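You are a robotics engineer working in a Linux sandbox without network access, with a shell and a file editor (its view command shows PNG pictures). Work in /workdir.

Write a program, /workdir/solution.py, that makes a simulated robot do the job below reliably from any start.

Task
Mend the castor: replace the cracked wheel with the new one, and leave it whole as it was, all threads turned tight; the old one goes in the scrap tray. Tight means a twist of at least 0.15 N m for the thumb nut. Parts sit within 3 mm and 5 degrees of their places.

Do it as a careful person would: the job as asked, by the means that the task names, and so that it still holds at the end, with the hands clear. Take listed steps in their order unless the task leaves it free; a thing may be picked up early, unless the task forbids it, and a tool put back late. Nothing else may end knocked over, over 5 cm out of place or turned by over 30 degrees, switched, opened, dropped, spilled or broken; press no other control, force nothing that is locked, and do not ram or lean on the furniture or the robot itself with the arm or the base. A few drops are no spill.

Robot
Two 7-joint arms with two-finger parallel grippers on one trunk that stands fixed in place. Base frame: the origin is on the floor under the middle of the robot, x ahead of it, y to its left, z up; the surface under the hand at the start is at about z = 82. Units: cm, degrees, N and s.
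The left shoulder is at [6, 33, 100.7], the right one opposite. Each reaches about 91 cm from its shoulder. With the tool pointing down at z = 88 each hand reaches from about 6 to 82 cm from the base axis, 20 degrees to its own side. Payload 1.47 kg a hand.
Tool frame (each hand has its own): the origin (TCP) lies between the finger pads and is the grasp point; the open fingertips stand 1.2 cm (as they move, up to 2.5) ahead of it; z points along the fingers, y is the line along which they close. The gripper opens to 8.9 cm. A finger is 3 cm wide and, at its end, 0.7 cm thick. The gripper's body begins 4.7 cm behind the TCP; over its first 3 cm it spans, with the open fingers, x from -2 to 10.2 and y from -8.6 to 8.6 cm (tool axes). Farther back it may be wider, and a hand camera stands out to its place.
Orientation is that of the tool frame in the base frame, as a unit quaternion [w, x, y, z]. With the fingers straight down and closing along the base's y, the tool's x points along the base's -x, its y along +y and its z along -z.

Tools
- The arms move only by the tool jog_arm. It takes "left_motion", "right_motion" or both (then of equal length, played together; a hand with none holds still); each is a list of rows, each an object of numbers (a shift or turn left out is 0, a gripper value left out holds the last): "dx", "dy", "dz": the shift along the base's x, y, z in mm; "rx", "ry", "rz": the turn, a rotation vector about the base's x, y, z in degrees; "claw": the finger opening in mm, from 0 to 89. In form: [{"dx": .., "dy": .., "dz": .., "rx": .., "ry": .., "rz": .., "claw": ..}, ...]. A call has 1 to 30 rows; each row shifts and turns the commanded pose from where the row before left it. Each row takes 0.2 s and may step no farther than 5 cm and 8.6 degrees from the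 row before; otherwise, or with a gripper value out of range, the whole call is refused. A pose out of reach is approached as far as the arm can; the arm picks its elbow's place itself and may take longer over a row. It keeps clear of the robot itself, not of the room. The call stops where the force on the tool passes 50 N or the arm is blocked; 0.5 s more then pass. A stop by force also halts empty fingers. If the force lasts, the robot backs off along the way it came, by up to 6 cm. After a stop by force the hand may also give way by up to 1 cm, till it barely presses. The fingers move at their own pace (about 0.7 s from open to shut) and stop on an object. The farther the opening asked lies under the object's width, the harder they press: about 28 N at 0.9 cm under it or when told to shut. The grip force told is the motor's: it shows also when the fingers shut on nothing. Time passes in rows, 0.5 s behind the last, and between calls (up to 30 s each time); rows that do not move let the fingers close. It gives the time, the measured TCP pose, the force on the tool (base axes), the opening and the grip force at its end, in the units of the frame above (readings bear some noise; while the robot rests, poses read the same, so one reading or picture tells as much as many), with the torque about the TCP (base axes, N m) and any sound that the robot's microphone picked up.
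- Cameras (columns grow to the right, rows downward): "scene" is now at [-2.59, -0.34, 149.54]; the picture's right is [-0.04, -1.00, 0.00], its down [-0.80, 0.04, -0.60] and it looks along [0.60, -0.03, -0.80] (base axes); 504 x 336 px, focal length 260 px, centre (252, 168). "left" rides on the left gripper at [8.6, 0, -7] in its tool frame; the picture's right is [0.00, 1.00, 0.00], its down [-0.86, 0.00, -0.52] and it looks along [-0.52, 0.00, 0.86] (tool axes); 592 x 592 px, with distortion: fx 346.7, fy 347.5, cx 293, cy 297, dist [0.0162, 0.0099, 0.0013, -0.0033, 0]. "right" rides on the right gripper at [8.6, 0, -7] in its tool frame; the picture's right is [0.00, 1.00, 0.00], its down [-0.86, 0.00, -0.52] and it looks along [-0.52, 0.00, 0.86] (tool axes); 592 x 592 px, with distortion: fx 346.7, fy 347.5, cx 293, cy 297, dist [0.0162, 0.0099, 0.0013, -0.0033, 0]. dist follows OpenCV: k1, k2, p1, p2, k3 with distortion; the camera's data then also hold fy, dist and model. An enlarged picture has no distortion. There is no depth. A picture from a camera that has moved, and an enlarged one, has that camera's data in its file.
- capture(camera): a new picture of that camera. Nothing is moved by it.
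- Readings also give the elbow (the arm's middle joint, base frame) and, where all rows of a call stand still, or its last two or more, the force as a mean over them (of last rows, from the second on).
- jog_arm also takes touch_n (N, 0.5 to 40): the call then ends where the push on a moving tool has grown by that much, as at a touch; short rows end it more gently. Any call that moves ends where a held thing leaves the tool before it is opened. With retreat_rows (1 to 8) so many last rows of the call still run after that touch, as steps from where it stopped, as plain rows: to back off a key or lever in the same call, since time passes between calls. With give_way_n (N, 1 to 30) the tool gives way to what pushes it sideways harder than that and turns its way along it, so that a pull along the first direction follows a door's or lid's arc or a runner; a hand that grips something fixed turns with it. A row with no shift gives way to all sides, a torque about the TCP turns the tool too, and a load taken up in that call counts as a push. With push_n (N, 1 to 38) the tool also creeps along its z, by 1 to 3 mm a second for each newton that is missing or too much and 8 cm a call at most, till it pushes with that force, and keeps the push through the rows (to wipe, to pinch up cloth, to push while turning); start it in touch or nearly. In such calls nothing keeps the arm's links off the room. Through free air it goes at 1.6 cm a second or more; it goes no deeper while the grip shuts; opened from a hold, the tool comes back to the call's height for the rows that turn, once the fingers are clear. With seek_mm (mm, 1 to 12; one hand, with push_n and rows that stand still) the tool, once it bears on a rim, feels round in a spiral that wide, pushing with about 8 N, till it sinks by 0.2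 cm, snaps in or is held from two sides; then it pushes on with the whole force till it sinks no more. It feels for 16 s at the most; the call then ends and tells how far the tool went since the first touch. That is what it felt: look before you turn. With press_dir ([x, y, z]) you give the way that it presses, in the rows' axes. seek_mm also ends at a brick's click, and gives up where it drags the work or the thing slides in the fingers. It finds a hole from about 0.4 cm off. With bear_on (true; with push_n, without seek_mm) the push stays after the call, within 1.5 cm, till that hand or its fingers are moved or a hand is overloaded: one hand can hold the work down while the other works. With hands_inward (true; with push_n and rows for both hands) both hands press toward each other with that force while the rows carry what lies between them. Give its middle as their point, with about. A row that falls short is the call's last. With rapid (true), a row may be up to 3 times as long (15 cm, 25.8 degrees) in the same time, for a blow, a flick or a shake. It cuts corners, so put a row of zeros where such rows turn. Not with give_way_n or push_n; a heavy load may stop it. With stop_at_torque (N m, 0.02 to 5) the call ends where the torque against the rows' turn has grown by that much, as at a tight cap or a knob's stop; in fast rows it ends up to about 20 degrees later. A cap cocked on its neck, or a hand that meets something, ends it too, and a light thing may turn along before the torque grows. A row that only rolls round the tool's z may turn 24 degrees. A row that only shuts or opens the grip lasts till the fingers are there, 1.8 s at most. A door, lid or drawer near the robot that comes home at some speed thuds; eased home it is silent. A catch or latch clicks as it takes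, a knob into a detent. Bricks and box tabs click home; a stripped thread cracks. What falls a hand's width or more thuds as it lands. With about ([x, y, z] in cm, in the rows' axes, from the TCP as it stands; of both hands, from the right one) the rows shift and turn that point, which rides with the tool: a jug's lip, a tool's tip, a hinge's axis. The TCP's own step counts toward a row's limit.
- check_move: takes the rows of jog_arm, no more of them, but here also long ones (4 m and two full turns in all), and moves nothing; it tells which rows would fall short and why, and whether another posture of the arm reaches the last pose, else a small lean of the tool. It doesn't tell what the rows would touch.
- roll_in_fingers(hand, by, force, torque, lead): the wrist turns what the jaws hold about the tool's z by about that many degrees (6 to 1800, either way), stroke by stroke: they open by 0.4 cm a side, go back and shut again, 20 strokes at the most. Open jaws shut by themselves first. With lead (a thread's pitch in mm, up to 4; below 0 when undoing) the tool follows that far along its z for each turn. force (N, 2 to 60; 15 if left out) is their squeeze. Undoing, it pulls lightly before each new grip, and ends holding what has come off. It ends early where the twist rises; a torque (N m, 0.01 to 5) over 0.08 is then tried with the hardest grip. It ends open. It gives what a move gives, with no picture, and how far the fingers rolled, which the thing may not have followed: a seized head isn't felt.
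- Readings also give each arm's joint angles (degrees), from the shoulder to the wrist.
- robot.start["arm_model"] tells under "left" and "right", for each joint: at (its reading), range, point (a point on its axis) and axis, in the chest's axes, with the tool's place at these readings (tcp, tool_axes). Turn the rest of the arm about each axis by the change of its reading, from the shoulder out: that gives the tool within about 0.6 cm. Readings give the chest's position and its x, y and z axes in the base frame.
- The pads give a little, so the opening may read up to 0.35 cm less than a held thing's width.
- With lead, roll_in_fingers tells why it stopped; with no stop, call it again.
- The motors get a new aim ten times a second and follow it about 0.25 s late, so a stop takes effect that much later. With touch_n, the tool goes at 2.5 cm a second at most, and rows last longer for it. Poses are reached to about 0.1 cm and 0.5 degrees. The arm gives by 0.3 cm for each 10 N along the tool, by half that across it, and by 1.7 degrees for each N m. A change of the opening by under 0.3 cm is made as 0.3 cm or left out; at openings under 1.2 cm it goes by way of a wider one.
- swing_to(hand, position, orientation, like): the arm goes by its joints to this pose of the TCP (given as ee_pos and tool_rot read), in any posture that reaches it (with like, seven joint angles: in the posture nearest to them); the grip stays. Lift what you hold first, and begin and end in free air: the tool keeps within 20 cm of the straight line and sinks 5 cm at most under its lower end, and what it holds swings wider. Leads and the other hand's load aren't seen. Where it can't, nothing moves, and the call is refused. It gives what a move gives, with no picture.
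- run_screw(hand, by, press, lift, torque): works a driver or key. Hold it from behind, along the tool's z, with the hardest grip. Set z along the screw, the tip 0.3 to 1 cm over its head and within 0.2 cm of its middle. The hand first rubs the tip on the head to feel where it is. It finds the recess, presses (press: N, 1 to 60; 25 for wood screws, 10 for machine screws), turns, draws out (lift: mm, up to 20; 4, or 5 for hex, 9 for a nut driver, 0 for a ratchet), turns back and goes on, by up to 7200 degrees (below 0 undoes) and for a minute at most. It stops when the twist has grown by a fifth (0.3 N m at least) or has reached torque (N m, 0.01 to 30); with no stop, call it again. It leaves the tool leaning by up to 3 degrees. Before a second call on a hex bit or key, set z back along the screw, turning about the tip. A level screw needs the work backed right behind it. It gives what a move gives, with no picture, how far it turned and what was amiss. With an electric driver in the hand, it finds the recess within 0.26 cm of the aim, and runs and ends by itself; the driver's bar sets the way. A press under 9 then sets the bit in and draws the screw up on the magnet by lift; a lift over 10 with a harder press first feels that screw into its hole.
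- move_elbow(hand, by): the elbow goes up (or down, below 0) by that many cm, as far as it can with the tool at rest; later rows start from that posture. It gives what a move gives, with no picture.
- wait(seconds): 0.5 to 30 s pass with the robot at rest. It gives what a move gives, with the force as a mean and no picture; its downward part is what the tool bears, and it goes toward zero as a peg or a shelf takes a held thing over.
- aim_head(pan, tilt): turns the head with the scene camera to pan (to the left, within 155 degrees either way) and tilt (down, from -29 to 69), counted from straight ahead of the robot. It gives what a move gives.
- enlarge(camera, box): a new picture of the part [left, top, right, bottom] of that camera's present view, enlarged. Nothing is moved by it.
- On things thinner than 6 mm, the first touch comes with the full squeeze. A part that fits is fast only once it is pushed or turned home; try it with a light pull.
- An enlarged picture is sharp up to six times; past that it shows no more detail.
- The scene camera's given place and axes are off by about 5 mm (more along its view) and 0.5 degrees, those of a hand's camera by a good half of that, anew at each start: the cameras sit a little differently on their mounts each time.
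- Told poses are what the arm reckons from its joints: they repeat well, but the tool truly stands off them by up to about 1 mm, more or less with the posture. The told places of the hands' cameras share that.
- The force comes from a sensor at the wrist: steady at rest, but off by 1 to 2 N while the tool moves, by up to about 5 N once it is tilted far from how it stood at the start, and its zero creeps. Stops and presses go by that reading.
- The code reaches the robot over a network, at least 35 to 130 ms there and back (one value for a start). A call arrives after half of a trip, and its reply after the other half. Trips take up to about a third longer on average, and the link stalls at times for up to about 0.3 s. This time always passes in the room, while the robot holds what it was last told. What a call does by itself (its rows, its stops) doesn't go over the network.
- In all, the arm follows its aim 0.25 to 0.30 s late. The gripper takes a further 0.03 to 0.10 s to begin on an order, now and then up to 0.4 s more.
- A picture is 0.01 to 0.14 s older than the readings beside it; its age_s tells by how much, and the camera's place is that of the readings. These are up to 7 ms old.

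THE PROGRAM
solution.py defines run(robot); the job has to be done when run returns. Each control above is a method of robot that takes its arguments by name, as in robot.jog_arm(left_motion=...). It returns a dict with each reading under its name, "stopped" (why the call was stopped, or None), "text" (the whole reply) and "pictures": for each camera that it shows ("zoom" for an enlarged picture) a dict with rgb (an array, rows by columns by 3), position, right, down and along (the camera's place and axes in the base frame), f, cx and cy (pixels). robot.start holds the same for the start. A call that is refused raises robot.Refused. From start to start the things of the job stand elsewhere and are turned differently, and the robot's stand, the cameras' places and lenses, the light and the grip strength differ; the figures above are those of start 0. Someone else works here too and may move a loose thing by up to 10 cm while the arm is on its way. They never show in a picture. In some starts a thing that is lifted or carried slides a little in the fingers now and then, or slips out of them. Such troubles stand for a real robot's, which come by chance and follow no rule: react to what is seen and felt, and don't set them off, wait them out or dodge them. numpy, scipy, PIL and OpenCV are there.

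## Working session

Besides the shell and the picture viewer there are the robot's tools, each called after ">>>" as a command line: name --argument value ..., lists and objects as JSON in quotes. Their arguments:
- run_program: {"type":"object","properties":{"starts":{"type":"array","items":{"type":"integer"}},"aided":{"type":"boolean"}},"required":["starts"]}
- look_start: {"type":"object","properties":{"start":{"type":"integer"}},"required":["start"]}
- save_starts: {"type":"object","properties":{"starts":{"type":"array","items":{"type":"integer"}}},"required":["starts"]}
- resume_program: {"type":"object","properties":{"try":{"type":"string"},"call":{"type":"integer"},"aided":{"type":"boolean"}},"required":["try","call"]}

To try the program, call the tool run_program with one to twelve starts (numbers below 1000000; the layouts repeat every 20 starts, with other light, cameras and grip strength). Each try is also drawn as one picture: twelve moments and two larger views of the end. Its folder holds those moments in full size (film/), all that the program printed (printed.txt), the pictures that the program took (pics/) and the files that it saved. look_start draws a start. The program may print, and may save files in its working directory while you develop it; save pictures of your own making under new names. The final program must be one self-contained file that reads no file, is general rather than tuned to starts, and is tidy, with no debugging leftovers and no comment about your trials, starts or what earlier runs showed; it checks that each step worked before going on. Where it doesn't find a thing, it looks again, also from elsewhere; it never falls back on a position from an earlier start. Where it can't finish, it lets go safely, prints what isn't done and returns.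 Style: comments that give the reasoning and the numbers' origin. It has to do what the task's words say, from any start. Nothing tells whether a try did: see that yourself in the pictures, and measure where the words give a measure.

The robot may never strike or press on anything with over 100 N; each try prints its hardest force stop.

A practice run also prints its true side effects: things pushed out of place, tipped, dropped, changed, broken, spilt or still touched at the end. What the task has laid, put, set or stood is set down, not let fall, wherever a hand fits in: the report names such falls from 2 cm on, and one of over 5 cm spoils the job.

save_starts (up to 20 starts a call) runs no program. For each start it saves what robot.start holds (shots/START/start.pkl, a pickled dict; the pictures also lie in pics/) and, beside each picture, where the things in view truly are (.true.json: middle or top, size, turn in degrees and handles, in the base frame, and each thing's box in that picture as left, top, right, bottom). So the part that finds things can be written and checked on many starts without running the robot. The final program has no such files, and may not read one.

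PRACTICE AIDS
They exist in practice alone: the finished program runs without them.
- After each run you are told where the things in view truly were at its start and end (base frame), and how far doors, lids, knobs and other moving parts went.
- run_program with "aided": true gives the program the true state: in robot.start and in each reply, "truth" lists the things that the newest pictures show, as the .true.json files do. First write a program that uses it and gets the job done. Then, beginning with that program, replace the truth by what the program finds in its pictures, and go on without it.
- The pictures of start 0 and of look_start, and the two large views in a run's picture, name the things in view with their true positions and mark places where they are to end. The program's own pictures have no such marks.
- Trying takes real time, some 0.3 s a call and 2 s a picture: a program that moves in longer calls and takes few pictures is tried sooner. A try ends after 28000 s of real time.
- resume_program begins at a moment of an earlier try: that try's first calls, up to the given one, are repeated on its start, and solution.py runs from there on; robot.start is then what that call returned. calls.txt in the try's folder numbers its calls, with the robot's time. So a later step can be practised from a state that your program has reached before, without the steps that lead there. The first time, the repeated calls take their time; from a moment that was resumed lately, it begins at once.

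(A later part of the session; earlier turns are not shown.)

```bash
cd /workdir; cat src/d_hand.py src/e_bench.py
```

```text
# ---------------------------------------------------------------------------
# A hand. Its pose is that of the TCP, with z up when the fingers point down;
# they close along y, and the camera is on the side of -x.
# ---------------------------------------------------------------------------

BENCH_Z = 82.0      # roughly, in the base frame; each hand feels for the exact height
TRAVEL_Z = 15.0     # with the TCP this high, the fingertips clear a pen pot (10 cm)
REACH = 68.0        # a hand that points down gets to 71 cm from its shoulder, measured level
WIDE_OPEN = 8.9

# Step per row (cm) and the push that ends the move (N). A stop comes 0.3 s late and the arm
# gives 0.3 cm for 10 N, so these three press with about 30, 15 and 8 N at the most.
BRISK = dict(step=0.5, touch_n=6)
CAREFUL = dict(step=0.25, touch_n=4)
GENTLE = dict(step=0.1, touch_n=3)


class Mishap(Exception):
    """A step went wrong in a way that a new attempt may put right."""


class Stuck(Exception):
    """The job cannot be finished."""


def finger_length(width):
    """How far the fingertips stand ahead of the TCP; felt on the bench at these openings."""
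    return np.interp(width, [0, 1.5, 2.8, 3.6, 5.0, 5.6, 6.4, 7.5, 8.9],
                     [2.44, 2.56, 2.53, 2.47, 2.29, 2.2, 2.02, 1.74, 1.23])


def finger_solids(width):
    """Points on each finger and on its link, from (height over the tip, thickness) pairs."""
    return [np.vstack([grid(span(1.5, 0.75), side * (width / 2 + np.linspace(0, thickness, 3)),
                            [height - finger_length(width)]) for height, thickness in profile])
            for profile in (((0, 0.7), (2, 1.15), (4.1, 1.15)), ((4.1, 1.4), (6.2, 4.2)))
            for side in (1, -1)]


def rows_along(way):
    return [dict(zip(("dx", "dy", "dz", "rx", "ry", "rz"),
                     np.r_[10 * (origin(to) - origin(at)), turn_vector(to @ inv(at))].tolist()))
            for at, to in zip(way, way[1:])]


def backed_out(pose):
    """The pose drawn back along the fingers to the height for travel."""
    return pose @ shift(z=max(0.0, TRAVEL_Z - pose[2, 3]) / pose[2, 2])


class Hand:
    def __init__(self, robot, side):
        self.robot, self.side, self.reply = robot, side, robot.start
        self.sign = 1 if side == "left" else -1
        self.shoulder = shift(6, 33 * self.sign)
        self.middle_heading = 138 * self.sign       # here the last joint is in the middle of its range
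        self.bench_z = BENCH_Z
        self.lens = robot.start["pictures"][side]
        self.camera = inv(self.pose) @ camera_pose(self.lens, BENCH_Z)
        self.camera_error, self.calibrated = np.eye(4), False
        self.part = self.held = None                # what it holds, and that part's pose in the hand
        self.empty_width = 0.0                      # the opening that it would close to without it

    def reading(self, name):
        return np.array(self.reply[f"{self.side}_{name}"])

    @property
    def pose(self):
        pose = shift(*self.reading("ee_pos")) @ shift(z=-self.bench_z)
        pose[:3, :3] = Rotation.from_quat(np.roll(self.reading("tool_rot"), -1)).as_matrix()
        return pose @ turn(y=180)

    @property
    def width(self):
        return float(self.reading("grip_width"))

    def nearest_heading(self, wanted):
        """The last joint turns 175 degrees either way; the arm's posture takes up to 20 of them."""
        return self.middle_heading + np.clip(wrap(wanted - self.middle_heading), -155, 155)

    def reaches(self, pose):
        return apart(pose, self.shoulder) < REACH and abs(wrap(self.nearest_heading(heading(pose)) - heading(pose))) < 1

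    def upright(self, point, wanted):
        return placed(turn(z=self.nearest_heading(wanted)), point)

    def path(self, poses, step):
        """The way through the poses in steps that fit a row, turning the way that the wrist can."""
        def numbers(pose, about):
            return np.r_[origin(pose), wrap(heading(pose), about), turn_vector(inv(levelled(pose)) @ pose)[:2]]

        way = [numbers(self.pose, self.middle_heading + self.sign * self.reading("joint angles")[6])]
        for pose in poses:
            goal = numbers(pose, way[-1][3])
            if abs(goal[3] - way[-1][3]) > 10:
                goal = numbers(pose, self.middle_heading)
            change = goal - way[-1]
            count = int(np.ceil(max(norm(change[:3]) / step, norm(change[3:]) / 7.5, 1)))
            way.extend(np.linspace(way[-1], goal, count + 1)[1:])
        return [shift(*at[:3]) @ turn(z=at[3]) @ turn(*at[4:]) for at in way]

    def jog(self, rows, **options):
        self.reply = self.robot.jog_arm(**{f"{self.side}_motion": rows}, **options)
        if self.part:
            self.part.pose = self.pose @ self.held
            if self.width < self.empty_width + 0.4 or self.reading("grip_force") < 3:
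                part, self.part = self.part, None
                part.astray = True
                raise Mishap(f"the {part.name} is not between the fingers")
        return self.reply["stopped"]

    def move(self, *poses, step=3.0, **options):
        """Go through the poses; returns why the hand stopped, or None."""
        rows = rows_along(self.path(poses, step))
        for first in range(0, len(rows), 30):
            if self.jog(rows[first:first + 30], **options):
                break
        return self.reply["stopped"]

    def go(self, *poses, **options):
        """Go through the poses, where nothing should be in the way."""
        stopped = self.move(*poses, **options)
        miss = inv(poses[-1]) @ self.pose
        if norm(origin(miss)) > 0.3 or norm(turn_vector(miss)) > 3:
            raise Mishap(f"the {self.side} hand fell short ({stopped or 'out of reach'})")

    def rise(self):
        if self.pose[2, 3] < TRAVEL_Z - 0.5:
            self.move(backed_out(self.pose), step=1.5)

    def travel(self, pose):
        """Back out along the fingers, pass over everything, and come in along the fingers."""
        self.rise()
        self.go(backed_out(pose))
        self.go(pose, **BRISK)

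    def can_travel(self, pose):
        way = self.path([backed_out(pose), pose], 5)
        rows = rows_along(way[:-1:len(way) // 28 + 1] + way[-1:])
        return "fall short" not in self.robot.check_move(**{f"{self.side}_motion": rows})["text"]

    def hover(self, point, wanted, back=0.0):
        """Go to a lookout, or as near to it as the arm gets. Standing back makes the view more slanting."""
        self.rise()
        self.move(self.upright(point, wanted) @ shift(-back))
        self.open(WIDE_OPEN)

    def park(self):
        """Off to the side: out of the scene camera's view and of the other arm's way."""
        self.rise()
        self.move(shift(26, 41 * self.sign, 30))

    def open(self, width):
        self.part = None
        width = min(width, WIDE_OPEN)
        if abs(width - self.width) > 0.2:
            self.jog([{"claw": 10 * width}])

    def grip(self, part, width):
        """Squeeze fully (0.9 cm under the width does), but no further, so that a loss shows."""
        self.part, self.held, self.empty_width = part, inv(self.pose) @ part.pose, width - 1.4
        self.held[1, 3] = 0
        self.jog([{"claw": 10 * self.empty_width}])

    def roll(self, by, torque):
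        """Turn the nut between the fingers; returns why that ended."""
        self.reply = self.robot.roll_in_fingers(hand=self.side, by=float(by), torque=torque,
                                                lead=float(np.copysign(10 * PITCH, by)))
        return self.reply["stopped"] or ""

    def look(self, point, radius):
        """An enlarged view of what lies within the radius of a point."""
        x, y, z = apply(inv(self.pose @ self.camera @ self.camera_error), point)
        size, scale = len(self.lens["rgb"]), self.lens["f"] / max(z, 1)
        half = np.clip(1.1 * radius * scale, 60, size / 2)
        middle = np.clip([self.lens["cx"] + x * scale, self.lens["cy"] + y * scale], half, size - half)
        box = np.r_[middle - half, middle + half].round().astype(int).tolist()
        picture = self.robot.enlarge(camera=self.side, box=box)["pictures"]["zoom"]
        view = View(picture, camera_pose(picture, self.bench_z) @ self.camera_error)
        for solid in finger_solids(self.width):
            view.paint(view.free, apply(self.pose, solid), 0, 0.05 if self.calibrated else 0.7)
        return view

    def measure_held(self, view):
        """See how the part sits: between the pads it can slide, and swing about their line."""
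        places = apply(self.pose, origin(self.held) + grid(span(1.2, 0.2), [0], span(1.2, 0.2)))
        turns = [self.pose @ turn(y=swing) @ self.held for swing in span(10, 10)]
        pose = find(self.part, [view], turns, places, IN_HAND, self.pose, blur=0.1)
        if pose is None:
            raise Mishap(f"cannot see how the {self.part.name} sits in the fingers")
        self.part.pose, self.held = pose, inv(self.pose) @ pose
        view.paint(view.free, apply(pose, self.part.pieces[0].hull), 0, 0.15)

    def feel_bench(self, spot):
        """Touch the bench lightly with the fingertips, to learn its height."""
        self.open(2.8)
        self.travel(self.upright(spot + [0, 0, finger_length(self.width) + 2.5], 0))
        touched = self.move(shift(z=-4) @ self.pose, **GENTLE)
        level = self.pose[2, 3] - finger_length(self.width)
        if not touched or level > 0.7:      # the thinnest part that might lie there is 0.8 cm
            raise Mishap("the bench is not where it should be")
        self.bench_z += level
        self.rise()

    def calibrate(self, castor):
        """The camera sits some mm off its told place. Seen from three sides and two heights,
        the castor is in one place only if that error is allowed for. Tells whether it was."""
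        views, seen_as = [], []
        for angle, height in ((0, 23), (90, TRAVEL_Z), (180, 23), (180, TRAVEL_Z), (0, TRAVEL_Z)):
            self.hover(origin(castor.pose) + [0, 0, height], self.sign * angle)
            views.append(self.look(apply(castor.pose, np.array([1, 0, 3])), 9 if views else 18))
            pose = find_shifted(castor, views[-1:], castor.pose, 3 if seen_as else 12, ANY_HEIGHT)
            if pose is None:
                return False
            castor.pose = shift(z=-pose[2, 3]) @ levelled(pose)
            seen_as.append(inv(views[-1].pose) @ pose)

        def castor_at(values):
            return castor.pose @ shift(*values[6:8]) @ turn(z=values[8])

        values = adjust(castor.pieces, views, lambda trial, view: inv(view.pose @ nudge(trial)) @ castor_at(trial),
                        np.array([0.5, 0.5, 0.5, 0.5, 0.5, 0.5, 2, 2, 5]), (0.2, 0.2, 0.12, 0.08, 0.08), seen_as)
        for view in views:
            view.pose = view.pose @ nudge(values)
        if min(score(castor, [view], castor_at(values)) for view in views) > FOUND:
            self.camera_error, self.calibrated, castor.pose = nudge(values), True, castor_at(values)
        return self.calibrated


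# ---------------------------------------------------------------------------
# The bench: where there is room, and how a part can be taken where it lies.
# ---------------------------------------------------------------------------

CELL = 0.2
CORNER = np.array([10, -60])
CELLS = CORNER + CELL * np.dstack(np.meshgrid(range(400), range(600)))     # 80 by 120 cm
HAND_BODY = grid(np.linspace(-10.2, 2, 6), span(4, 2), [4.7])              # its underside, with the camera


def disc(radius):
    size = 2 * int(round(radius / CELL)) + 1
    return cv2.getStructuringElement(cv2.MORPH_ELLIPSE, (size, size))


def read_plan(plan, points):
    return sample(plan, (points[None, :, :2] - CORNER) / CELL)[0]


class Bench:
    """A plan of the bench. Whatever the scene camera shows that is neither bare bench nor a
    thing of the job counts as clutter; so does the floor beyond the edge."""

    def __init__(self, views, things):
        self.eye = origin(views[0].pose)
        bare = 0
        for view in views:
            known = view.colours["bench"].copy()
            for thing in things:
                view.paint(known, apply(thing.pose, np.vstack([piece.hull for piece in thing.pieces])), 1, 1.2)
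            bare = np.maximum(bare, sample(known, view.pixels(np.dstack([CELLS, 0 * CELLS[..., 0]]))))
        self.bare = cv2.morphologyEx(np.float32(bare > 0.5), cv2.MORPH_CLOSE, disc(0.5))    # scratches

    def unseen(self, points):
        """Which points may lie in clutter: those over it that the scene camera did not see past."""
        rays = points - self.eye
        behind = self.eye - rays * self.eye[2] / rays[:, 2:]
        return np.maximum(read_plan(self.bare, points), read_plan(self.bare, behind)) < 0.5

    def patches(self):
        """The middles of those squares of 20 cm that show some bench."""
        size = (4, 6)
        shares = cv2.resize(self.bare, size, interpolation=cv2.INTER_AREA)
        return [shift(*middle) for middle in cv2.resize(CELLS, size, interpolation=cv2.INTER_AREA)[shares > 0.1]]

    def free_spot(self, heights, near, radius, shunned):
        """A spot near a point, with room for that radius. If they can be had, it has 2 cm more,
        and 10 cm from the edge and the clutter, for a part that rolls."""
        def room_in(free):
            return CELL * cv2.distanceTransform(np.uint8(free), cv2.DIST_L2, 5)

        room = room_in((self.bare > 0) & (heights == 0))
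        for spot in shunned:
            room = np.minimum(room, norm(CELLS - spot[:2], axis=2))
        cost = (norm(CELLS - near[:2], axis=2) + 30 * np.maximum(0, radius - room)
                + 3 * np.maximum(0, radius + 2 - room) + 3 * np.maximum(0, 10 - room_in(self.bare)))
        return np.r_[CELLS.reshape(-1, 2)[cost.argmin()], 0]


def height_plan(things):
    """How high the things reach over each cell."""
    heights = np.zeros(CELLS.shape[:2], np.float32)
    solids = [apply(thing.pose, solid) for thing in things for solid in thing.solids()]
    for solid in sorted(solids, key=lambda solid: solid[:, 2].max()):
        polygon = cv2.convexHull(np.int32(((solid[:, :2] - CORNER) / CELL).round()))
        cv2.fillConvexPoly(heights, polygon, solid[:, 2].max())
    return heights


def pitch_to_lay(held):
    """How the hand leans to put a part down that sits so in it. At 35 degrees its camera is 2 cm off the bench."""
    lean = np.degrees(np.arctan2(held[0, 2], held[2, 2]))
    return 0.0 if lean > 145 else np.clip(-lean, -35, 0)    # beyond that it could not be stood on its rim


Grip = collections.namedtuple("Grip", "cost pose width opening plain")


def possible_grips(part, heights, bench):
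    """Ways to take the part by its rim. A plain one is square, centred and deep, so that the part
    can go on the stud from it; the others are for a part that leans or lies in a tight place."""
    plans = heights, cv2.dilate(heights, disc(0.2))
    for angle in range(0, 360, 90 if part.period else 10):
        across = (part.pose @ turn(z=angle))[:3, 1]
        if abs(across[2]) > 0.6:
            continue
        width = np.ptp(apply(part.pose, part.pieces[0].hull) @ across)
        ahead = unit(np.cross(across, [0, 0, 1]))
        square = shift(*origin(part.pose))
        square[:3, :3] = np.c_[ahead, across, np.cross(ahead, across)]
        for pitch, aside, shallow, narrow in itertools.product((0, 20, 45), (0, -1, 1), (0, 1), (0, 1)):
            depth = 0.1 if shallow else 0.36 * part.height      # of the fingertips under the part's middle
            pose = square @ turn(y=pitch) @ shift(aside, 0, finger_length(width) - depth)

            # Let go at up to 50 degrees, a part falls flat. Upside down, it takes two goes, by way of its rim.
            held = inv(pose) @ part.pose
            stays_wrong = tilt(turn(y=pitch_to_lay(held)) @ held) > max(50, tilt(part.pose) - 70)
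            opening = width + (0.6 if narrow else 1.7)
            points = apply(pose, np.vstack(finger_solids(width) + finger_solids(opening) + [HAND_BODY]))
            clash = np.mean([read_plan(plan, points) > points[:, 2] for plan in plans])
            oddness = pitch / 45 + abs(aside) + shallow + round(abs(width - part.width)) + 4 * abs(across[2])
            cost = 40 * np.sqrt(clash) + 6 * bench.unseen(points).mean() + oddness + 0.4 * narrow + 4 * stays_wrong
            yield Grip(cost, pose, width, opening, oddness < 0.4 and tilt(part.pose) < 6)
```

```bash
cd /workdir; cat src/f_job.py
```

```text
# ---------------------------------------------------------------------------
# The job.
# ---------------------------------------------------------------------------

ATTEMPTS = 10       # per step
SEATED = 0.2        # the task allows 0.3 cm
TIGHT = 0.24        # N m: well over the 0.15 asked for, and under the 0.35 at which the pads slip
LOOSENING = 0.6     # N m: all that the pads can give
RUNNING = 0.15      # N m: ample for a loose nut, which takes 0.03


class Repair:
    def __init__(self, robot):
        self.robot = robot
        self.hands = [Hand(robot, "right"), Hand(robot, "left")]
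        self.hand = self.hands[0]       # the one at work; the other is parked
        self.old, self.new = make_wheel("cracked wheel", "grey"), make_wheel("new wheel", "orange")
        self.plate, self.nut, self.tray = make_plate(), make_nut(), Tray()
        self.castor = Castor([self.old, self.plate, self.nut])
        self.bench = None
        self.failed_grips, self.failed_spots = [], []
        self.torque = TIGHT

    # Knowing where things are

    def survey(self):
        """Find the castor, the tray and the new wheel with the scene camera, to a cm or two."""
        for hand in self.hands:
            hand.park()
        things, views = (self.castor, self.tray, self.new), []
        for head_tilt, pan in itertools.product((55, 45, 65), (0, 35, -35)):
            self.robot.aim_head(pan=pan, tilt=head_tilt)
            picture = self.robot.enlarge(camera="scene", box=[126, 84, 378, 252])["pictures"]["zoom"]
            views.append(View(picture, camera_pose(picture, BENCH_Z)))
            for thing in things:
                if thing.pose is None:
                    thing.pose = find_shifted(thing, views[-1:], shift(50, 0, -thing.lowest(np.eye(4))), 50)
            missing = [thing.name for thing in things if thing.pose is None]
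            if not missing and len(views) >= 3:
                self.bench = Bench(views, things)
                self.hand = min(self.hands, key=lambda hand: (
                    not hand.reaches(self.castor.pose), max(apart(hand.shoulder, thing.pose) for thing in things)))
                return
        raise Stuck("cannot find the " + " or the ".join(missing))

    def loose_things(self, without=None):
        return [thing for thing in (self.tray, self.old, self.new, self.plate, self.nut)
                if thing not in self.castor.parts and thing is not without]

    def heights(self, without=None):
        return height_plan([self.castor] + self.loose_things(without))

    @contextlib.contextmanager
    def free_spot(self, part=None):
        """A spot by the castor, rather on the robot's side; the open fingers take 2 cm round a
        part. Unless all goes well there, the next one is chosen elsewhere."""
        spot = self.bench.free_spot(self.heights(part), origin(self.castor.pose) - [6, 0, 0],
                                    (part.radius if part else 1) + 2, self.failed_spots)
        self.failed_spots.append(spot)
        yield spot
        self.failed_spots.clear()

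    def lose(self, thing):
        """The castor or the tray is nowhere near where it was: survey the bench again."""
        thing.pose = None
        self.survey()
        raise Mishap(f"the {thing.name} is not where it was")

    def use(self, hand):
        if hand is not self.hand:
            self.hand.park()
            self.hand = hand
        if not hand.calibrated:
            with self.free_spot() as spot:
                hand.feel_bench(spot)
            if not hand.calibrate(self.castor):
                self.lose(self.castor)
        return hand

    def hover(self, pose, height=TRAVEL_Z, angle=None, back=0.0):
        """Bring an open hand over the pose, by default facing as the castor does."""
        hand = self.use(min(self.hands, key=lambda hand: (max(REACH, apart(hand.shoulder, pose)),
                                                          hand is not self.hand)))
        wanted = heading(self.castor.pose) if angle is None else hand.sign * angle
        hand.hover(np.r_[pose[:2, 3], height], wanted, back)

    def glance(self, thing):
        """Look closely where the thing was. If it is gone from there, look as far as someone may
        have moved it (10 cm), and closely again. Returns the view that shows it, or None."""
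        for reach in (1.2, 12, 1.2, 12, 1.2):
            view = self.hand.look(thing.middle(), thing.radius + reach)
            pose = find_shifted(thing, [view], thing.pose, reach)
            if pose is not None:
                thing.pose = pose
                if reach < 12:
                    return view
            elif reach == 12:
                break
        return None

    def follow(self, thing):
        """Bring the castor's or the tray's pose up to date, from higher up if need be."""
        for height in (TRAVEL_Z, 25):
            self.hover(thing.pose, height)
            if self.glance(thing):
                return
        self.lose(thing)

    def on_stud(self, part):
        bore = part.pose @ shift(-part.seat[0, 3])
        return apart(bore, self.castor.pose) < 0.5 and tilt(bore) < 8 and part.lowest(part.pose) < STUD_TOP + 0.4

    def gap(self, part):
        """How far a part on the stud is over its seat."""
        return part.pose[2, 3] - part.seat[2, 3]

    def see(self, part):
        """Update the part's pose from where the hand is; tells whether the part was seen."""
        if not self.on_stud(part):
            return self.glance(part) is not None
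        view = self.glance(self.castor)
        seat = self.castor.pose @ part.seat
        places = origin(seat) + grid([0], [0], np.arange(0, STUD_TOP - part.lowest(seat) + 0.1, 0.1))
        pose = view and find(part, [view], [seat], places, ON_STUD, blur=0.05)
        if pose is not None:
            part.pose = pose
        return pose is not None

    def locate(self, part):
        """Bring the part's pose up to date: where it was, else round about, else all over the bench."""
        if not part.astray:
            self.hover(part.pose)
            if self.see(part):
                return
        self.follow(self.castor)
        last = part.pose
        patches = [patch for patch in self.bench.patches()
                   if min(apart(hand.shoulder, patch) for hand in self.hands) < REACH]
        for centre in [last] + sorted(patches, key=lambda patch: apart(patch, last)):
            pose = self.look_round(part, centre, reach=14, height=20, angles=(0, 120, 240))
            if pose is not None:
                pose = self.look_round(part, pose, reach=1.5, height=TRAVEL_Z, angles=(240, 120, 0), back=5)
            if pose is not None:
                part.pose, part.astray = levelled(pose) if tilt(pose) < 3 else pose, False
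                self.check_neighbours(part)
                return
        raise Stuck(f"cannot find the {part.name}")

    def check_neighbours(self, part):
        """The fingers may have to pass close by them, and they may have been moved as well."""
        for thing in self.loose_things(part):
            if apart(thing.pose, part.pose) < thing.radius + part.radius + 5:
                self.hover(thing.pose)
                self.glance(thing)

    def look_round(self, part, centre, reach, height, angles, back=0.0):
        """One view leaves height and lean in doubt, so look from three sides."""
        views = []
        for angle in angles:
            self.hover(centre, height, angle, back)
            views.append(self.hand.look(origin(centre), part.radius + reach))
        return find_fallen(part, views, centre, reach)

    # Taking, carrying and putting down

    def choose_grip(self, part, goal):
        """The grip that best gets the part to the goal; its hand becomes the one at work."""
        on_stud, choices = self.on_stud(part), []
        for grip, hand in itertools.product(possible_grips(part, self.heights(part), self.bench), self.hands):
            if hand.reaches(grip.pose):
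                there = goal @ inv(part.pose) @ grip.pose if part.period else hand.upright(origin(goal), 0)
                arrives = hand.reaches(there)
                failures = sum(norm(grip.pose - pose) < 0.8 for pose in self.failed_grips)
                cost = (grip.cost + abs(wrap(heading(grip.pose) - heading(self.castor.pose))) / 120 + failures
                        + (hand is not self.hand) + 3 * (not arrives) + 10 * (on_stud and not grip.plain))
                choices.append((hand, grip._replace(cost=cost, plain=grip.plain and arrives)))
        while choices:
            hand, grip = min(choices, key=lambda choice: choice[1].cost)
            if self.use(hand).can_travel(grip.pose):
                return grip
            choices = [choice for choice in choices
                       if choice[0] is not hand or norm((choice[1].pose - grip.pose)[:3, :3]) > 0.4]
        raise Stuck(f"the {part.name} is out of reach")

    def approach(self, part, goal):
        """Put the open fingers round the part, with a last look from just over it."""
        grip = self.choose_grip(part, goal)
        hand, planned_for = self.hand, part.pose
        self.failed_grips.append(grip.pose)
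        hand.open(grip.opening)
        hand.travel(grip.pose @ shift(z=4))
        part.astray = not self.see(part) and grip.plain     # in a tight place it may just be hidden
        change = part.pose @ inv(planned_for)
        if part.astray or apart(part.pose, planned_for) > 0.6 or norm(turn_vector(change)) > 10:
            raise Mishap(f"the {part.name} has moved")
        part.astray = True
        hand.go(change @ grip.pose @ shift(z=3), change @ grip.pose, **CAREFUL)
        part.astray = False
        return grip

    def pick(self, part, goal):
        """Take the part; tells whether it is held so that it can go straight to the goal."""
        on_stud = self.on_stud(part)
        grip = self.unscrew() if part is self.nut and on_stud else self.approach(part, goal)
        self.hand.grip(part, grip.width)
        if on_stud:
            # The housing is not fixed: a part that jams must not lift it.
            self.hand.go(shift(z=STUD_TOP + 0.7 - part.lowest(part.pose)) @ self.hand.pose, **BRISK)
        self.failed_grips.clear()
        return grip.plain

    def detour(self, goal):
        """The nut comes to the stud, and leaves it, by the plate's side. If it fell on the tyre in
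        front, it would bounce towards the bench's edge."""
        start, end = (origin(inv(self.castor.pose) @ pose @ self.hand.held)[:2] for pose in (self.hand.pose, goal))
        near, far = sorted((start, end), key=norm)
        if self.hand.part is not self.nut or norm(near) > 1:
            return []
        bearing = np.degrees(np.arctan2(far[1], far[0]))
        arc = [placed(goal, origin(self.castor.pose @ turn(z=angle) @ shift(self.castor.radius)))
               for angle in np.linspace(bearing, np.copysign(75, bearing), 4)]
        return arc if near is end else arc[::-1]

    def carry(self, goal):
        """Take the held part to over the goal (a pose of the hand). It passes 0.5 cm over things, so that
        a slip does least harm, and always clear of a wheel, which someone may have moved anywhere."""
        hand, part = self.hand, self.hand.part
        heights = np.maximum(cv2.dilate(self.heights(part), disc(0.8)), np.float32(self.new.height))
        load = np.vstack([apply(hand.held, part.faces), HAND_BODY] + finger_solids(hand.width))
        way = []
        for pose in hand.path(self.detour(goal) + [goal], 0.4):
            points = apply(pose, load)
            lift = (read_plan(heights, points) - points[:, 2]).max() + 0.5
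            if self.bench.unseen(points + [0, 0, lift]).mean() > 0.03:
                lift = max(lift, TRAVEL_Z - pose[2, 3])
            way.append(shift(z=lift) @ pose)
        hand.go(*way, **BRISK)

    def hand_pose_for(self, spot):
        """The pose of the hand in which the held part rests on that spot."""
        hand = self.hand
        wanted = heading(self.castor.pose) - (heading(hand.held) if hand.part.period else 0)
        pose = hand.upright(0, wanted) @ turn(y=pitch_to_lay(hand.held))
        held = pose @ hand.held
        return placed(pose, spot - np.r_[held[:2, 3], hand.part.lowest(held)])

    def set_down(self, spot):
        """From over the spot, lower the part until it bears, and only then let go."""
        hand, part = self.hand, self.hand.part
        pose = self.hand_pose_for(spot)
        hand.go(shift(z=1.2) @ pose, **CAREFUL)
        if not hand.move(shift(z=-1) @ pose, **GENTLE):
            raise Mishap(f"nothing bears the {part.name}")
        if part.lowest(part.pose) > spot[2] + 0.6:
            raise Mishap(f"something lies under the {part.name}")
        hand.open(hand.width + 1.6)
        part.astray = tilt(part.pose) > 10
        part.pose = placed(levelled(part.pose), np.r_[part.pose[:2, 3], spot[2] + part.height / 2])

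    def lay_aside(self):
        with self.free_spot(self.hand.part) as spot:
            self.carry(self.hand_pose_for(spot))
            self.set_down(spot)

    def sight(self, target):
        """Measure the held part and its target in one picture, so that the camera's errors cancel."""
        view = self.hand.look(target.middle() + [0, 0, 2], target.radius + 1)
        self.hand.measure_held(view)
        pose = find_shifted(target, [view], target.pose, 1.2)
        if pose is None:
            raise Mishap(f"the {target.name} is not where it was")
        target.pose = pose

    def slide_on(self, part):
        """Line the held part up with the stud, and lower it as far as it goes."""
        hand, castor = self.hand, self.castor
        bottom = part.lowest(part.seat)
        rest = THREAD_RUN if part is self.nut else 0.0
        clear = STUD_TOP + 0.8 - bottom

        def hand_at(gap):
            seat = shift(z=gap) @ castor.pose @ part.seat
            if not part.period:
                seat = hand.upright(origin(seat), heading(castor.pose)) @ turn(z=heading(hand.held))
            return seat @ inv(hand.held)

        self.carry(hand_at(clear))
        for _ in range(4):
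            self.sight(castor)
            if tilt(hand.held) > 8:
                raise Mishap(f"the {part.name} sits askew in the fingers")
            hand.go(hand_at(clear), step=0.5)
            hand.move(hand_at(clear - 0.1), hand_at(rest - 0.3), **GENTLE)
            if self.gap(part) > rest + 0.15:
                # Feel round for the bore only on the stud's tip; lower down, that would drag the housing.
                seek = {"seek_mm": 3} if part.lowest(part.pose) > STUD_TOP - 0.4 else {}
                hand.jog([{}] * 15, push_n=8, **seek)
            if self.gap(part) < rest + 0.15:
                hand.open(hand.width + 1.6)
                return
            hand.go(shift(z=clear - self.gap(part)) @ hand.pose, **BRISK)
        raise Mishap(f"the {part.name} does not go on")

    # The thread

    def unscrew(self):
        """Undo the nut, seeing each time that it has risen; ends with the fingers round the free nut."""
        nut = self.nut
        while True:
            grip = self.approach(nut, self.castor.pose)
            held, before = inv(self.hand.pose) @ nut.pose, self.gap(nut)
            turns_left = (THREAD_RUN - before) / PITCH
            if not self.on_stud(nut) or turns_left < 0.6 and self.ease_off():
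                return grip
            torque = LOOSENING if turns_left > 3 else RUNNING
            if "come off" in self.hand.roll(-360 * np.clip(turns_left + 1, 1, 3), torque):
                nut.pose = self.hand.pose @ held
                return grip
            self.locate(nut)
            if self.on_stud(nut) and self.gap(nut) < min(before + PITCH / 2, THREAD_RUN - PITCH) or turns_left < 0.6:
                raise Mishap("the thumb nut does not come off")
            self.failed_grips.clear()

    def ease_off(self):
        """At the very end of its thread the nut may catch, and then yields only to a steady, light
        pull. So pull and turn a little, by turns. Tells whether it came away."""
        hand, nut = self.hand, self.nut
        hand.go(hand.upright(origin(hand.pose), hand.middle_heading - 120))
        pull = max(1.0, 3 - float(hand.reading("ft_force")[2]))     # 3 N does not lift the castor
        hand.grip(nut, nut.width)
        for _ in range(7):
            before = self.gap(nut)
            hand.jog([{}] * 10, push_n=pull, press_dir=[0, 0, 1])
            if self.gap(nut) > before + 0.3:                        # the arm alone gives 0.1 cm
                return True
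            hand.jog([{"rz": 5}] * 7, stop_at_torque=0.1)
        hand.open(hand.width + 1.6)
        return False

    def screw_down(self):
        """Run the nut down for as long as it is seen to sink; tells whether the twist was reached."""
        while True:
            self.approach(self.nut, self.castor.pose)
            before = self.gap(self.nut)
            tight = "torque asked for" in self.hand.roll(1080, self.torque)
            self.locate(self.nut)
            if tight or not self.on_stud(self.nut) or self.gap(self.nut) > before - PITCH / 2:
                return tight
            self.failed_grips.clear()

    # The steps. Each looks first, and tells whether it saw its work done; if not, it does it.

    def seated(self, part):
        miss = inv(self.castor.pose @ part.seat) @ part.pose
        return norm(origin(miss)) < SEATED and (norm(turn_vector(miss)) if part.period else tilt(miss)) < 4

    def lies_free(self, part):
        """Flat on the bench, and off the castor's base."""
        return (apart(part.pose, self.castor.pose) > 5 + part.radius
                and part.lowest(part.pose) < 0.3 and tilt(part.pose) < 3)

    def uncover(self, part):
        """From now on the topmost part is a thing of its own."""
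        if part in self.castor.parts:
            self.use(self.hand)
            self.castor.mount(self.castor.parts[:-1], perhaps=part)
            part.pose = self.castor.pose @ part.seat

    def take_off(self, part):
        self.uncover(part)
        self.locate(part)
        if self.lies_free(part):
            return True
        self.pick(part, part.pose)
        self.lay_aside()
        return False

    def scrap(self, part):
        self.uncover(part)
        self.follow(self.tray)
        self.locate(part)
        if self.tray.contains(part):
            return True
        if not self.pick(part, self.tray.pose):
            self.lay_aside()
            return False
        for _ in range(3):
            spot = origin(self.tray.pose) + [0, 0, TRAY_FLOOR]
            self.carry(self.hand_pose_for(spot))
            self.sight(self.tray)
            if apart(self.tray.pose, shift(*spot)) < 0.6:
                self.set_down(spot)
                return False
        raise Mishap("the scrap tray does not stay put")

    def fit(self, part):
        self.castor.mount(self.castor.parts, perhaps=part)
        self.locate(part)
        if self.seated(part):
            self.castor.mount(self.castor.parts + [part])
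            return True
        self.put_on(part)
        return False

    def put_on(self, part):
        lay_free = self.lies_free(part)
        if self.pick(part, self.castor.pose @ part.seat) and lay_free:
            self.slide_on(part)
            return

        # Fishing it out may have unseated the part below, so see to that before starting afresh.
        self.lay_aside()
        for below in self.castor.parts[-1:]:
            self.uncover(below)
            self.see_through(self.fit, below)

    def fasten(self, nut):
        self.castor.mount(self.castor.parts, perhaps=nut)
        self.locate(nut)
        tight = self.on_stud(nut) and self.screw_down()
        if not self.seated(nut):
            self.put_on(nut)        # or start it afresh, if it has not taken the thread
            return False
        if not tight:
            self.torque = max(0.18, self.torque - 0.02)
            raise Mishap("the fingers slip on the thumb nut")
        return True

    def let_go(self):
        """Leave the hand empty and clear, without letting anything fall or dragging the castor."""
        hand = self.hand
        for _ in range(3):
            if hand.part and not self.on_stud(hand.part):
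                with contextlib.suppress(Mishap):
                    self.lay_aside()
        if hand.part:
            with contextlib.suppress(Mishap):
                hand.move(shift(z=-hand.pose[2, 3]) @ hand.pose, **GENTLE)
            hand.open(hand.width + 1.6)
        hand.rise()

    def see_through(self, step, part):
        for _ in range(ATTEMPTS):
            try:
                if step(part):
                    return
            except Mishap as mishap:
                print(f"Trying again: {mishap}.")
                self.let_go()
        raise Stuck("too many attempts went wrong")


def run(robot):
    repair = Repair(robot)
    to_do = [("take the thumb nut off", repair.take_off, repair.nut),
             ("take the cover plate off", repair.take_off, repair.plate),
             ("put the cracked wheel in the scrap tray", repair.scrap, repair.old),
             ("fit the new wheel", repair.fit, repair.new),
             ("put the cover plate back", repair.fit, repair.plate),
             ("screw the thumb nut on tight", repair.fasten, repair.nut),
             ("see that the cracked wheel is still in the tray", repair.scrap, repair.old)]
    try:
        repair.survey()
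        while to_do:
            repair.see_through(*to_do[0][1:])
            print(f"Done: {to_do.pop(0)[0]}.")
    except (Stuck, robot.Refused) as reason:
        print(f"Stopped: {reason}. Not done: {'; '.join(step[0] for step in to_do)}.")
        repair.let_go()
    repair.hand.park()
```

```bash
cd /workdir; cat log.sh; ls; ls tries 2>/dev/null | tail -20; cat devwrap.py; cat stress.py
```

```text
#!/bin/bash
# log.sh RUN START [from-regex] : condensed log
f=/workdir/runs/$(printf %03d $1)_start$2/log.txt
awk "/${3:-.}/,0" $f | cut -c1-${W:-175}
G.pkl
__pycache__
build.sh
devlib.py
devwrap.py
drift.py
ed.py
fitgeo.py
geo.pkl
lib0.py
log.sh
mont.py
pics
runs
shots
show.py
solution.py
src
src_v1
src_v2
start0
stats.py
stress.py
t1.py
t10.py
t11.py
t12.py
t13.py
t14.py
t15.py
t2.py
t3.py
t4.py
t5.py
t6.py
t7.py
t8.py
t9.py
truthtab.py
x.npy
x.py
x_common.py
zooms.py


# ======================= dev logging (not part of the final program) =======================
import time as _time, pickle as _pickle, traceback as _tb
_S = dict(truth=None, n=0, t=0, pics=0, robot=None, job=None)
def _ps(p): return None if p is None else f'{np.round(origin(p),2).tolist()} h{heading(p):.1f} t{tilt(p):.1f}'
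_NAMES = {'castor':'castor housing','cover plate':'black cover plate','new wheel':'wheel'}
def _true(name):
    t=_S['truth']
    if t is None: return None
    if isinstance(t,dict): t=t['things']
    for x in t:
        if x['name']==_NAMES.get(name,name): return x
class _Spy:
    def __init__(s,r): s._r=r; s.start=dict(r.start); s.Refused=r.Refused; s.start['pictures']={c:(r.start.get('pictures') or {}).get(c) or r.capture(camera=c)['pictures'][c] for c in ('left','right')}
    def __getattr__(s,name):
        f=getattr(s._r,name)
        def call(**k):
            if _S['pics']>_S.get('cap',150): raise RuntimeError('DEV CAP')
            r=f(**k); _S['n']+=1
            if 'time' in r: _S['t']=r['time']
            if name=='enlarge': _S['truth']=r.get('truth'); _S['pics']+=1
            h=k.get('hand') or ('left' if 'left_motion' in k else 'right' if 'right_motion' in k else None)
            if name=='check_move':
                if 'short' in r['text']: print('  check',r['text'][:130])
            elif h:
                o={a:b for a,b in k.items() if not a.endswith('motion') and a!='hand'}
                q=r[h+'_tool_rot']; P=np.eye(4); P[:3,:3]=Rotation.from_quat(np.roll(q,-1)).as_matrix(); P=P@turn(y=180)
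                print(f"  #{_S['n']} t{r['time']:.0f} {name[:4]} {h[0]} n{len(k.get(h+'_motion',[]))} {o or ''} {r[h+'_ee_pos']} h{heading(P):.1f} t{tilt(P):.1f} j7 {r[h+'_joint angles'][6]} w{r[h+'_grip_width']} g{r[h+'_grip_force']} F{r[h+'_ft_force']}",(r['stopped'] or '')[:110], r.get('sound') or r.get('sounds') or '')
                if name.startswith('roll') or 'seek_mm' in k: print('      ',{a:b for a,b in r.items() if not a.startswith(('left','right','chest','head','text','truth','pictures','time'))})
            return r
        return call
_View_init=View.__init__
def _vi(s,picture,pose): _View_init(s,picture,pose); s.rgb=picture['rgb']; s.n=_S['n']; s.i=_S['pics']-1; s.pic={k:picture[k] for k in ('f','cx','cy')}; s.truth=_S['truth']
View.__init__=_vi
_find=find
_LOG=[]
def find(thing,views,turns,places,leeway,*a,**k):
    t0=_time.process_time(); p=_find(thing,views,turns,places,leeway,*a,**k)
    x=_true(thing.name); e=''
    if x is not None:
        c=np.array(x['centre'])-[0,0,82]
        if p is None: e=f"TRUE {c.round(2).tolist()} tilt {x.get('tilt')}"
        else:
            m=apply(p,np.array([1.,0,3.4])) if thing.name=='castor' else apply(p,np.array([0,0,1.25])) if thing.name=='scrap tray' else origin(p)
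            e=f"ERR {(m-c).round(2).tolist()} dyaw {wrap(heading(p)-x['yaw']-90) if thing.period else 0:.1f} truetilt {x.get('tilt')}"
    kind={id(LEVEL):'level',id(FREE):'free',id(ON_STUD):'stud',id(IN_HAND):'hand'}.get(id(leeway))
    print(f"  find {thing.name} [{kind}] v{[v.n for v in views]} n{len(places)}: {_ps(p)} s{0 if p is None else score(thing,views,p):.2f} {_time.process_time()-t0:.1f}s {e}")
    _LOG.append(dict(name=thing.name,kind=kind,parts=[q.name for q in getattr(thing,'parts',[])],perhaps=None if thing.pieces[-1].certain else thing.pieces[-1].hull,pose=p,prior=thing.pose,true=x,turns=turns if len(turns)<40 else None,places=places if len(places)<400 else None,a=a,k=k,
        views=[dict(n=v.n,i=v.i,pose=v.pose,pic=v.pic,free=cv2.imencode('.png',np.uint8(v.free))[1]) for v in views]))
    return p
_cal=Hand.calibrate
def _c(s,castor):
    ok=_cal(s,castor); x=_true('castor')
    print('  CAL',s.side,'bench',round(s.bench_z,3),origin(s.camera_error).round(2),turn_vector(s.camera_error).round(2),_ps(castor.pose),x and (x['centre'],x['yaw']))
    return ok
Hand.calibrate=_c
_B=Bench.__init__
def _b(s,views,things):
    _B(s,views,things); cv2.imwrite('plan.png',np.uint8(np.dstack([s.bare*200,height_plan(things)*35,s.bare*0])).transpose(1,0,2)[::-1,::-1])
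Bench.__init__=_b
def _trace(cls,name):
    f=getattr(cls,name)
    def g(s,*a,**k):
        if cls is Repair: _S['job']=s
        print(f"> {name} {[x.name for x in a if hasattr(x,'name')]}"); r=f(s,*a,**k)
        if name=='approach': print('  GRIP',round(r.cost,2),_ps(r.pose),round(r.opening,1),r.plain)
        if name=='measure_held': print('  HELD',origin(s.held).round(2),turn_vector(s.held@turn(z=-heading(s.held))).round(1),round(heading(s.held),1))
        if name=='grip': print('  held',origin(s.held).round(2))
        return r
    setattr(cls,name,g)
for _n in 'survey locate approach pick carry set_down slide_on unscrew screw_down let_go look_round'.split(): _trace(Repair,_n)
for _n in 'measure_held grip'.split(): _trace(Hand,_n)
_ff=find_fallen
def find_fallen(part,views,pose,reach):
    p=_ff(part,views,pose,reach)
    if p is not None and not part.reversible:
        q=refine(part,views,p@shift(z=.19)@turn(x=180),FREE,np.eye(4),(0.2,0.12,0.08))
        print('  FACE',_ps(p),round(score(part,views,p,.05),3),'other',_ps(q),round(score(part,views,q,.05),3),'true',_true(part.name) and _true(part.name).get('tilt'))
    return p
_run=run
def run(robot):
    t0=_time.process_time()
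    with open('log.txt','w') as f, contextlib.redirect_stdout(f):
        try: _run(_Spy(robot))
        except Exception: print('CRASH',_tb.format_exc())
    text=open('log.txt').read()
    print(' | '.join(f'{n}x {l}' for l,n in collections.Counter(l.replace('Trying again: the ','')[:42] for l in text.splitlines() if l.startswith(('Trying','Stopped'))).items()), 'DONE',text.count('Done:'), text[text.find('CRASH'):][-600:] if 'CRASH' in text else '')
    _pickle.dump(_LOG,open('finds.pkl','wb'))
    print('END robot time',_S['t'],'calls',_S['n'],'pics',_S['pics'],'cpu',round(_time.process_time()-t0))

# practice only: let go of each part at a random point of its way, to exercise the recovery
_S['cap']=420
_D=dict(left=None,rng=None,budget=0,step=None,pending=None)
_st=Repair.see_through
def _st2(s,step,part):
    if _D['rng'] is None: _D['rng']=np.random.default_rng(int(abs(sum(s.robot.start['left_ee_pos'])*1000))+SEED)
    key=(step.__name__,part.name)
    if key not in _D: _D[key]=1; _D['budget']=BUDGET[part.name]
    return _st(s,step,part)
Repair.see_through=_st2
_g=Hand.grip
def _g2(s,part,width):
    _D['left']=None; _g(s,part,width)
    if _D['budget']>0: _D['left']=_D['rng'].uniform(1,{'thumb nut':28,'cover plate':20}.get(part.name,20))
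Hand.grip=_g2
_j=Hand.jog
def _j2(s,rows,**o):
    if s.part and _D['left'] is not None and o.get('touch_n')==6:
        for i,r in enumerate(rows):
            _D['left']-=norm([r.get(k,0) for k in ('dx','dy','dz')])/10
            if _D['left']<0:
                i=min(i,27); rows=rows[:i]+[dict(rows[i],claw=min(89,10*s.width+8))]+rows[i+1:i+2]
                _D['left']=None; _D['budget']-=1; part=s.part
                try: _j(s,rows,**o); return _j(s,[{'claw':10*s.empty_width}])
                finally: _D['pending']=(part,origin(inv(_S['job'].castor.pose)@part.pose).round(1))
    return _j(s,rows,**o)
Hand.jog=_j2
_lr=Repair.look_round
def _lr2(s,part,*a,**k):
    p=_lr(s,part,*a,**k); x=_true(part.name)
    if _D['pending'] and _D['pending'][0] is part:
        print('DROP',part.name,_D['pending'][1].tolist(),'->',x and apply(inv(s.castor.pose),np.array(x['centre'])-[0,0,82]).round(1).tolist(),x and x['tilt'],'found' if p is not None else 'NOTFOUND'); _D['pending']=None
    if x and x['centre'][2]<50: raise Stuck('LOST')
    return p
Repair.look_round=_lr2
SEED=0; BUDGET={'thumb nut':2,'cover plate':1,'cracked wheel':2,'new wheel':2}
```

```bash
cd /workdir; for s in 37 24; do echo "== $s"; grep -n -B7 -A3 "fell short" runs/035_start$s/log.txt | cut -c1-210; done
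```

```text
== 37
628-  find cover plate [hand] v[488] n169: [49.64, 2.27, 7.77] h-0.2 t0.1 s0.89 0.1s ERR [-0.06, 0.07, 0.07] dyaw -0.2 truetilt 0
629-  HELD [-0.03  0.05 -1.97] [-0.1 -0.1 -0. ] -0.2
630-  find castor [level] v[488] n25: [48.01, 2.05, -0.0] h-0.0 t0.0 s0.90 0.4s ERR [0.01, 0.05, -0.0] dyaw -0.0 truetilt 0
631-  #489 t1301 jog_ l n1  [49.8, 2.01, 91.95] h0.0 t0.0 j7 -110.2 w5.01 g28.1 F[-0.5, 0.2, 0.0]  
632-  #490 t1306 jog_ l n30 {'touch_n': 3} [49.8, 1.97, 90.09] h0.5 t0.0 j7 -109.1 w5.01 g27.9 F[-0.1, 0.5, 0.6] stopped in row 22 (left hand): the force on the tool changed by as much as was asked; the command
633-  #491 t1310 jog_ l n15 {'push_n': 8} [49.81, 1.96, 90.09] h0.5 t0.1 j7 -109.3 w5.01 g28.1 F[-1.3, 3.3, 7.6]  
634-  #492 t1311 jog_ l n4 {'touch_n': 6} [49.75, 2.01, 91.53] h0.5 t0.0 j7 -109.8 w5.01 g28.0 F[-0.1, 0.3, -0.3]  
635:Trying again: the left hand fell short (out of reach).
636-> let_go []
637-  #493 t1315 jog_ l n30 {'touch_n': 3} [49.78, 1.96, 90.11] h0.5 t0.0 j7 -109.3 w5.01 g28.1 F[-0.2, 0.6, 0.7] stopped in row 17 (left hand): the force on the tool changed by as much as was asked; the comman
638-  #494 t1316 jog_ l n1  [49.78, 1.96, 90.11] h0.5 t0.0 j7 -109.3 w6.61 g0.0 F[-0.5, 0.3, 0.3]  
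--
789-  #624 t1751 jog_ r n1  [51.63, -25.42, 85.8] h17.2 t31.0 j7 -172.4 w2.72 g28.4 F[-1.0, 0.7, 1.0]  
790-  held [ 0.94  0.   -2.51]
791-> carry []
792-  #625 t1757 jog_ r n30 {'touch_n': 6} [47.56, -16.73, 88.6] h12.2 t18.4 j7 -156.4 w2.72 g28.4 F[-0.6, 0.2, -0.2]  
793-  #626 t1764 jog_ r n30 {'touch_n': 6} [42.43, -5.94, 88.41] h6.4 t17.3 j7 -126.5 w2.72 g28.1 F[-0.3, 0.0, -0.8]  
794-  #627 t1771 jog_ r n30 {'touch_n': 6} [37.34, 4.91, 87.67] h0.8 t33.4 j7 -80.2 w2.72 g27.8 F[-0.3, -0.1, -0.9]  
795-  #628 t1772 jog_ r n3 {'touch_n': 6} [36.81, 5.96, 87.55] h-0.1 t34.8 j7 -75.6 w2.72 g28.1 F[-0.3, -0.3, -0.9]  
796:Trying again: the right hand fell short (out of reach).
797-> let_go []
798-> carry []
799-  #629 t1777 jog_ r n23 {'touch_n': 6} [37.34, -1.98, 87.61] h0.4 t35.2 j7 -75.6 w2.72 g27.5 F[-0.5, 0.2, -1.3]  
== 24
577-  find cover plate [hand] v[431] n169: [54.88, -3.1, 7.61] h1.6 t0.2 s0.87 0.1s ERR [-0.02, 0.0, 0.01] dyaw 0.6 truetilt 0
578-  HELD [-0.05  0.01 -2.02] [ 0.4  0.1 -0. ] 0.2
579-  find castor [level] v[431] n25: [52.99, -3.01, 0.0] h0.8 t0.0 s0.89 0.3s ERR [-0.01, 0.0, 0.0] dyaw 0.8 truetilt 0
580-  #432 t1142 jog_ r n1  [54.8, -3.04, 92.04] h0.5 t0.3 j7 -130.2 w5.0 g28.2 F[0.0, 0.2, 0.2]  
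581-  #433 t1147 jog_ r n30 {'touch_n': 3} [54.72, -2.92, 90.14] h0.3 t0.3 j7 -129.4 w5.0 g27.6 F[0.1, 0.3, 1.2] stopped in row 23 (right hand): the force on the tool changed by as much as was asked; the comman
582-  #434 t1151 jog_ r n15 {'push_n': 8} [54.75, -2.91, 90.14] h0.5 t0.3 j7 -129.5 w5.0 g27.5 F[-1.9, -1.9, 7.6]  
583-  #435 t1152 jog_ r n4 {'touch_n': 6} [54.71, -2.96, 91.53] h0.5 t0.4 j7 -130.0 w5.0 g28.2 F[0.0, 0.3, 0.2]  
584:Trying again: the right hand fell short (out of reach).
585-> let_go []
586-  #436 t1158 jog_ r n30 {'touch_n': 3} [54.79, -2.92, 89.36] h0.5 t0.4 j7 -129.2 w5.0 g28.0 F[-0.1, 0.2, 1.3] stopped in row 25 (right hand): the force on the tool changed by as much as was asked; the comma
587-  #437 t1159 jog_ r n1  [54.79, -2.92, 89.36] h0.5 t0.4 j7 -129.2 w6.6 g0.1 F[0.0, 0.3, 0.7]  
--
667-  check right hand would fall short: row 6, 7 (row 6: joint 3 at its end (1 is at the shoulder); short by 1.9 cm and 4.0 degrees; another 
668-  check right hand would fall short: row 7 (row 7: the arm is stretched; short by 1.4 cm and 4.0 degrees; another posture of the arm reach
669-  #495 t1316 jog_ r n1  [37.68, -0.28, 97.07] h-0.2 t0.3 j7 -132.3 w4.56 g0.1 F[0.0, 0.3, 0.9]  
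670-  #496 t1318 jog_ r n8  [53.24, -7.86, 96.98] h-35.5 t45.0 j7 -142.4 w4.56 g0.0 F[-0.4, 0.0, 0.8]  
671-  #497 t1324 jog_ r n26 {'touch_n': 6} [46.02, -2.61, 87.99] h-35.7 t44.9 j7 -146.4 w4.56 g0.1 F[-0.4, 0.1, 0.9]  
672-  find thumb nut [level] v[498] n81: [42.69, -0.36, 0.72] h-112.3 t180.0 s0.95 0.1s ERR [-0.11, 0.04, 0.02] dyaw 0.0 truetilt 180
673-  #499 t1328 jog_ r n17 {'touch_n': 4} [43.76, -1.14, 85.41] h-37.1 t45.0 j7 -146.7 w4.56 g0.0 F[-0.4, 0.3, 1.0] stopped in row 17 (right hand): the force on the tool changed by as much as was asked; the co
674:Trying again: the right hand fell short (stopped in row 17 (right hand): the force on the tool changed by as much as was asked; the commanded pose now lies on the row's line, as far along as the tool got).
675-> let_go []
676-  #500 t1331 jog_ r n11  [53.0, -8.09, 96.93] h-37.1 t45.2 j7 -141.5 w4.56 g0.1 F[-0.3, 0.3, 1.0]  
677-> locate ['thumb nut']
```

```bash
cd /workdir; grep -h "^DROP" runs/035_start*/log.txt; grep -h "^DROP thumb" runs/03[0-4]_start*/log.txt
```

```text
DROP thumb nut [1.2, -5.0, 6.1] -> [1.3, -4.8, 2.5] 0 found
DROP thumb nut [1.3, -4.8, 6.5] -> [1.2, -4.8, 2.5] 0 found
DROP cover plate [-5.6, 0.5, 5.8] -> [-5.1, 0.2, 2.7] 45 found
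DROP cracked wheel [0.1, 6.9, 3.8] -> [0.3, 6.6, 2.3] 42 found
DROP cracked wheel [-1.8, 5.6, 5.1] -> [-0.9, 6.3, 2.5] 48 found
DROP new wheel [1.0, -2.1, 8.3] -> [2.2, -6.4, 2.5] 59 found
DROP new wheel [-6.1, -2.3, 5.2] -> [-6.2, -2.3, 2.1] 33 found
DROP cover plate [0.2, -3.0, 7.7] -> [0.2, -10.0, 0.4] 0 found
DROP thumb nut [-8.6, -6.0, 3.5] -> [-10.5, -5.0, 1.3] 90 found
DROP thumb nut [-10.9, -3.0, 4.3] -> [-10.1, 2.7, 0.7] 180 found
DROP thumb nut [-0.7, -7.7, 3.4] -> [2.2, -7.4, 1.3] 90 found
DROP thumb nut [-5.7, -0.9, 6.4] -> [-51.7, 59.7, -80.7] 90 found
DROP thumb nut [-8.1, 1.2, 3.4] -> [-8.7, 0.2, 1.3] 90 found
DROP cover plate [-7.4, -9.2, 3.1] -> [-7.2, -9.1, 0.4] 0 found
DROP cracked wheel [0.0, 0.0, 8.2] -> [0.0, -0.0, 3.8] 0 found
DROP cracked wheel [-0.0, 4.7, 6.6] -> [0.0, 10.4, 2.1] 146 found
DROP new wheel [0.0, -4.9, 6.6] -> [-0.5, -6.4, 2.5] 60 found
DROP new wheel [-3.5, -3.1, 5.5] -> [-2.0, -3.1, 3.3] 14 found
DROP cover plate [-2.3, -4.1, 7.1] -> [-3.1, -11.6, 0.4] 0 found
DROP thumb nut [0.4, -2.0, 8.0] -> [-5.3, -25.3, 1.3] 90 found
DROP thumb nut [-5.4, -24.3, 4.2] -> [4.2, -28.3, 1.3] 90 found
DROP cracked wheel [-0.0, 4.3, 8.0] -> [0.1, 3.9, 3.3] 13 found
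DROP cracked wheel [0.8, -2.6, 8.9] -> [-2.6, -1.6, 3.3] 16 found
DROP new wheel [-4.3, -7.9, 3.7] -> [-4.8, -8.8, 1.1] 0 found
DROP new wheel [-3.2, -5.9, 3.8] -> [-3.0, -7.0, 2.2] 37 found
DROP cover plate [-1.1, 0.2, 7.8] -> [-8.9, 2.0, 0.4] 0 found
DROP thumb nut [-7.7, 10.9, 3.7] -> [-8.2, 11.8, 0.7] 0 found
DROP thumb nut [1.5, 5.7, 5.2] -> [-6.3, 9.9, 0.7] 0 found
```

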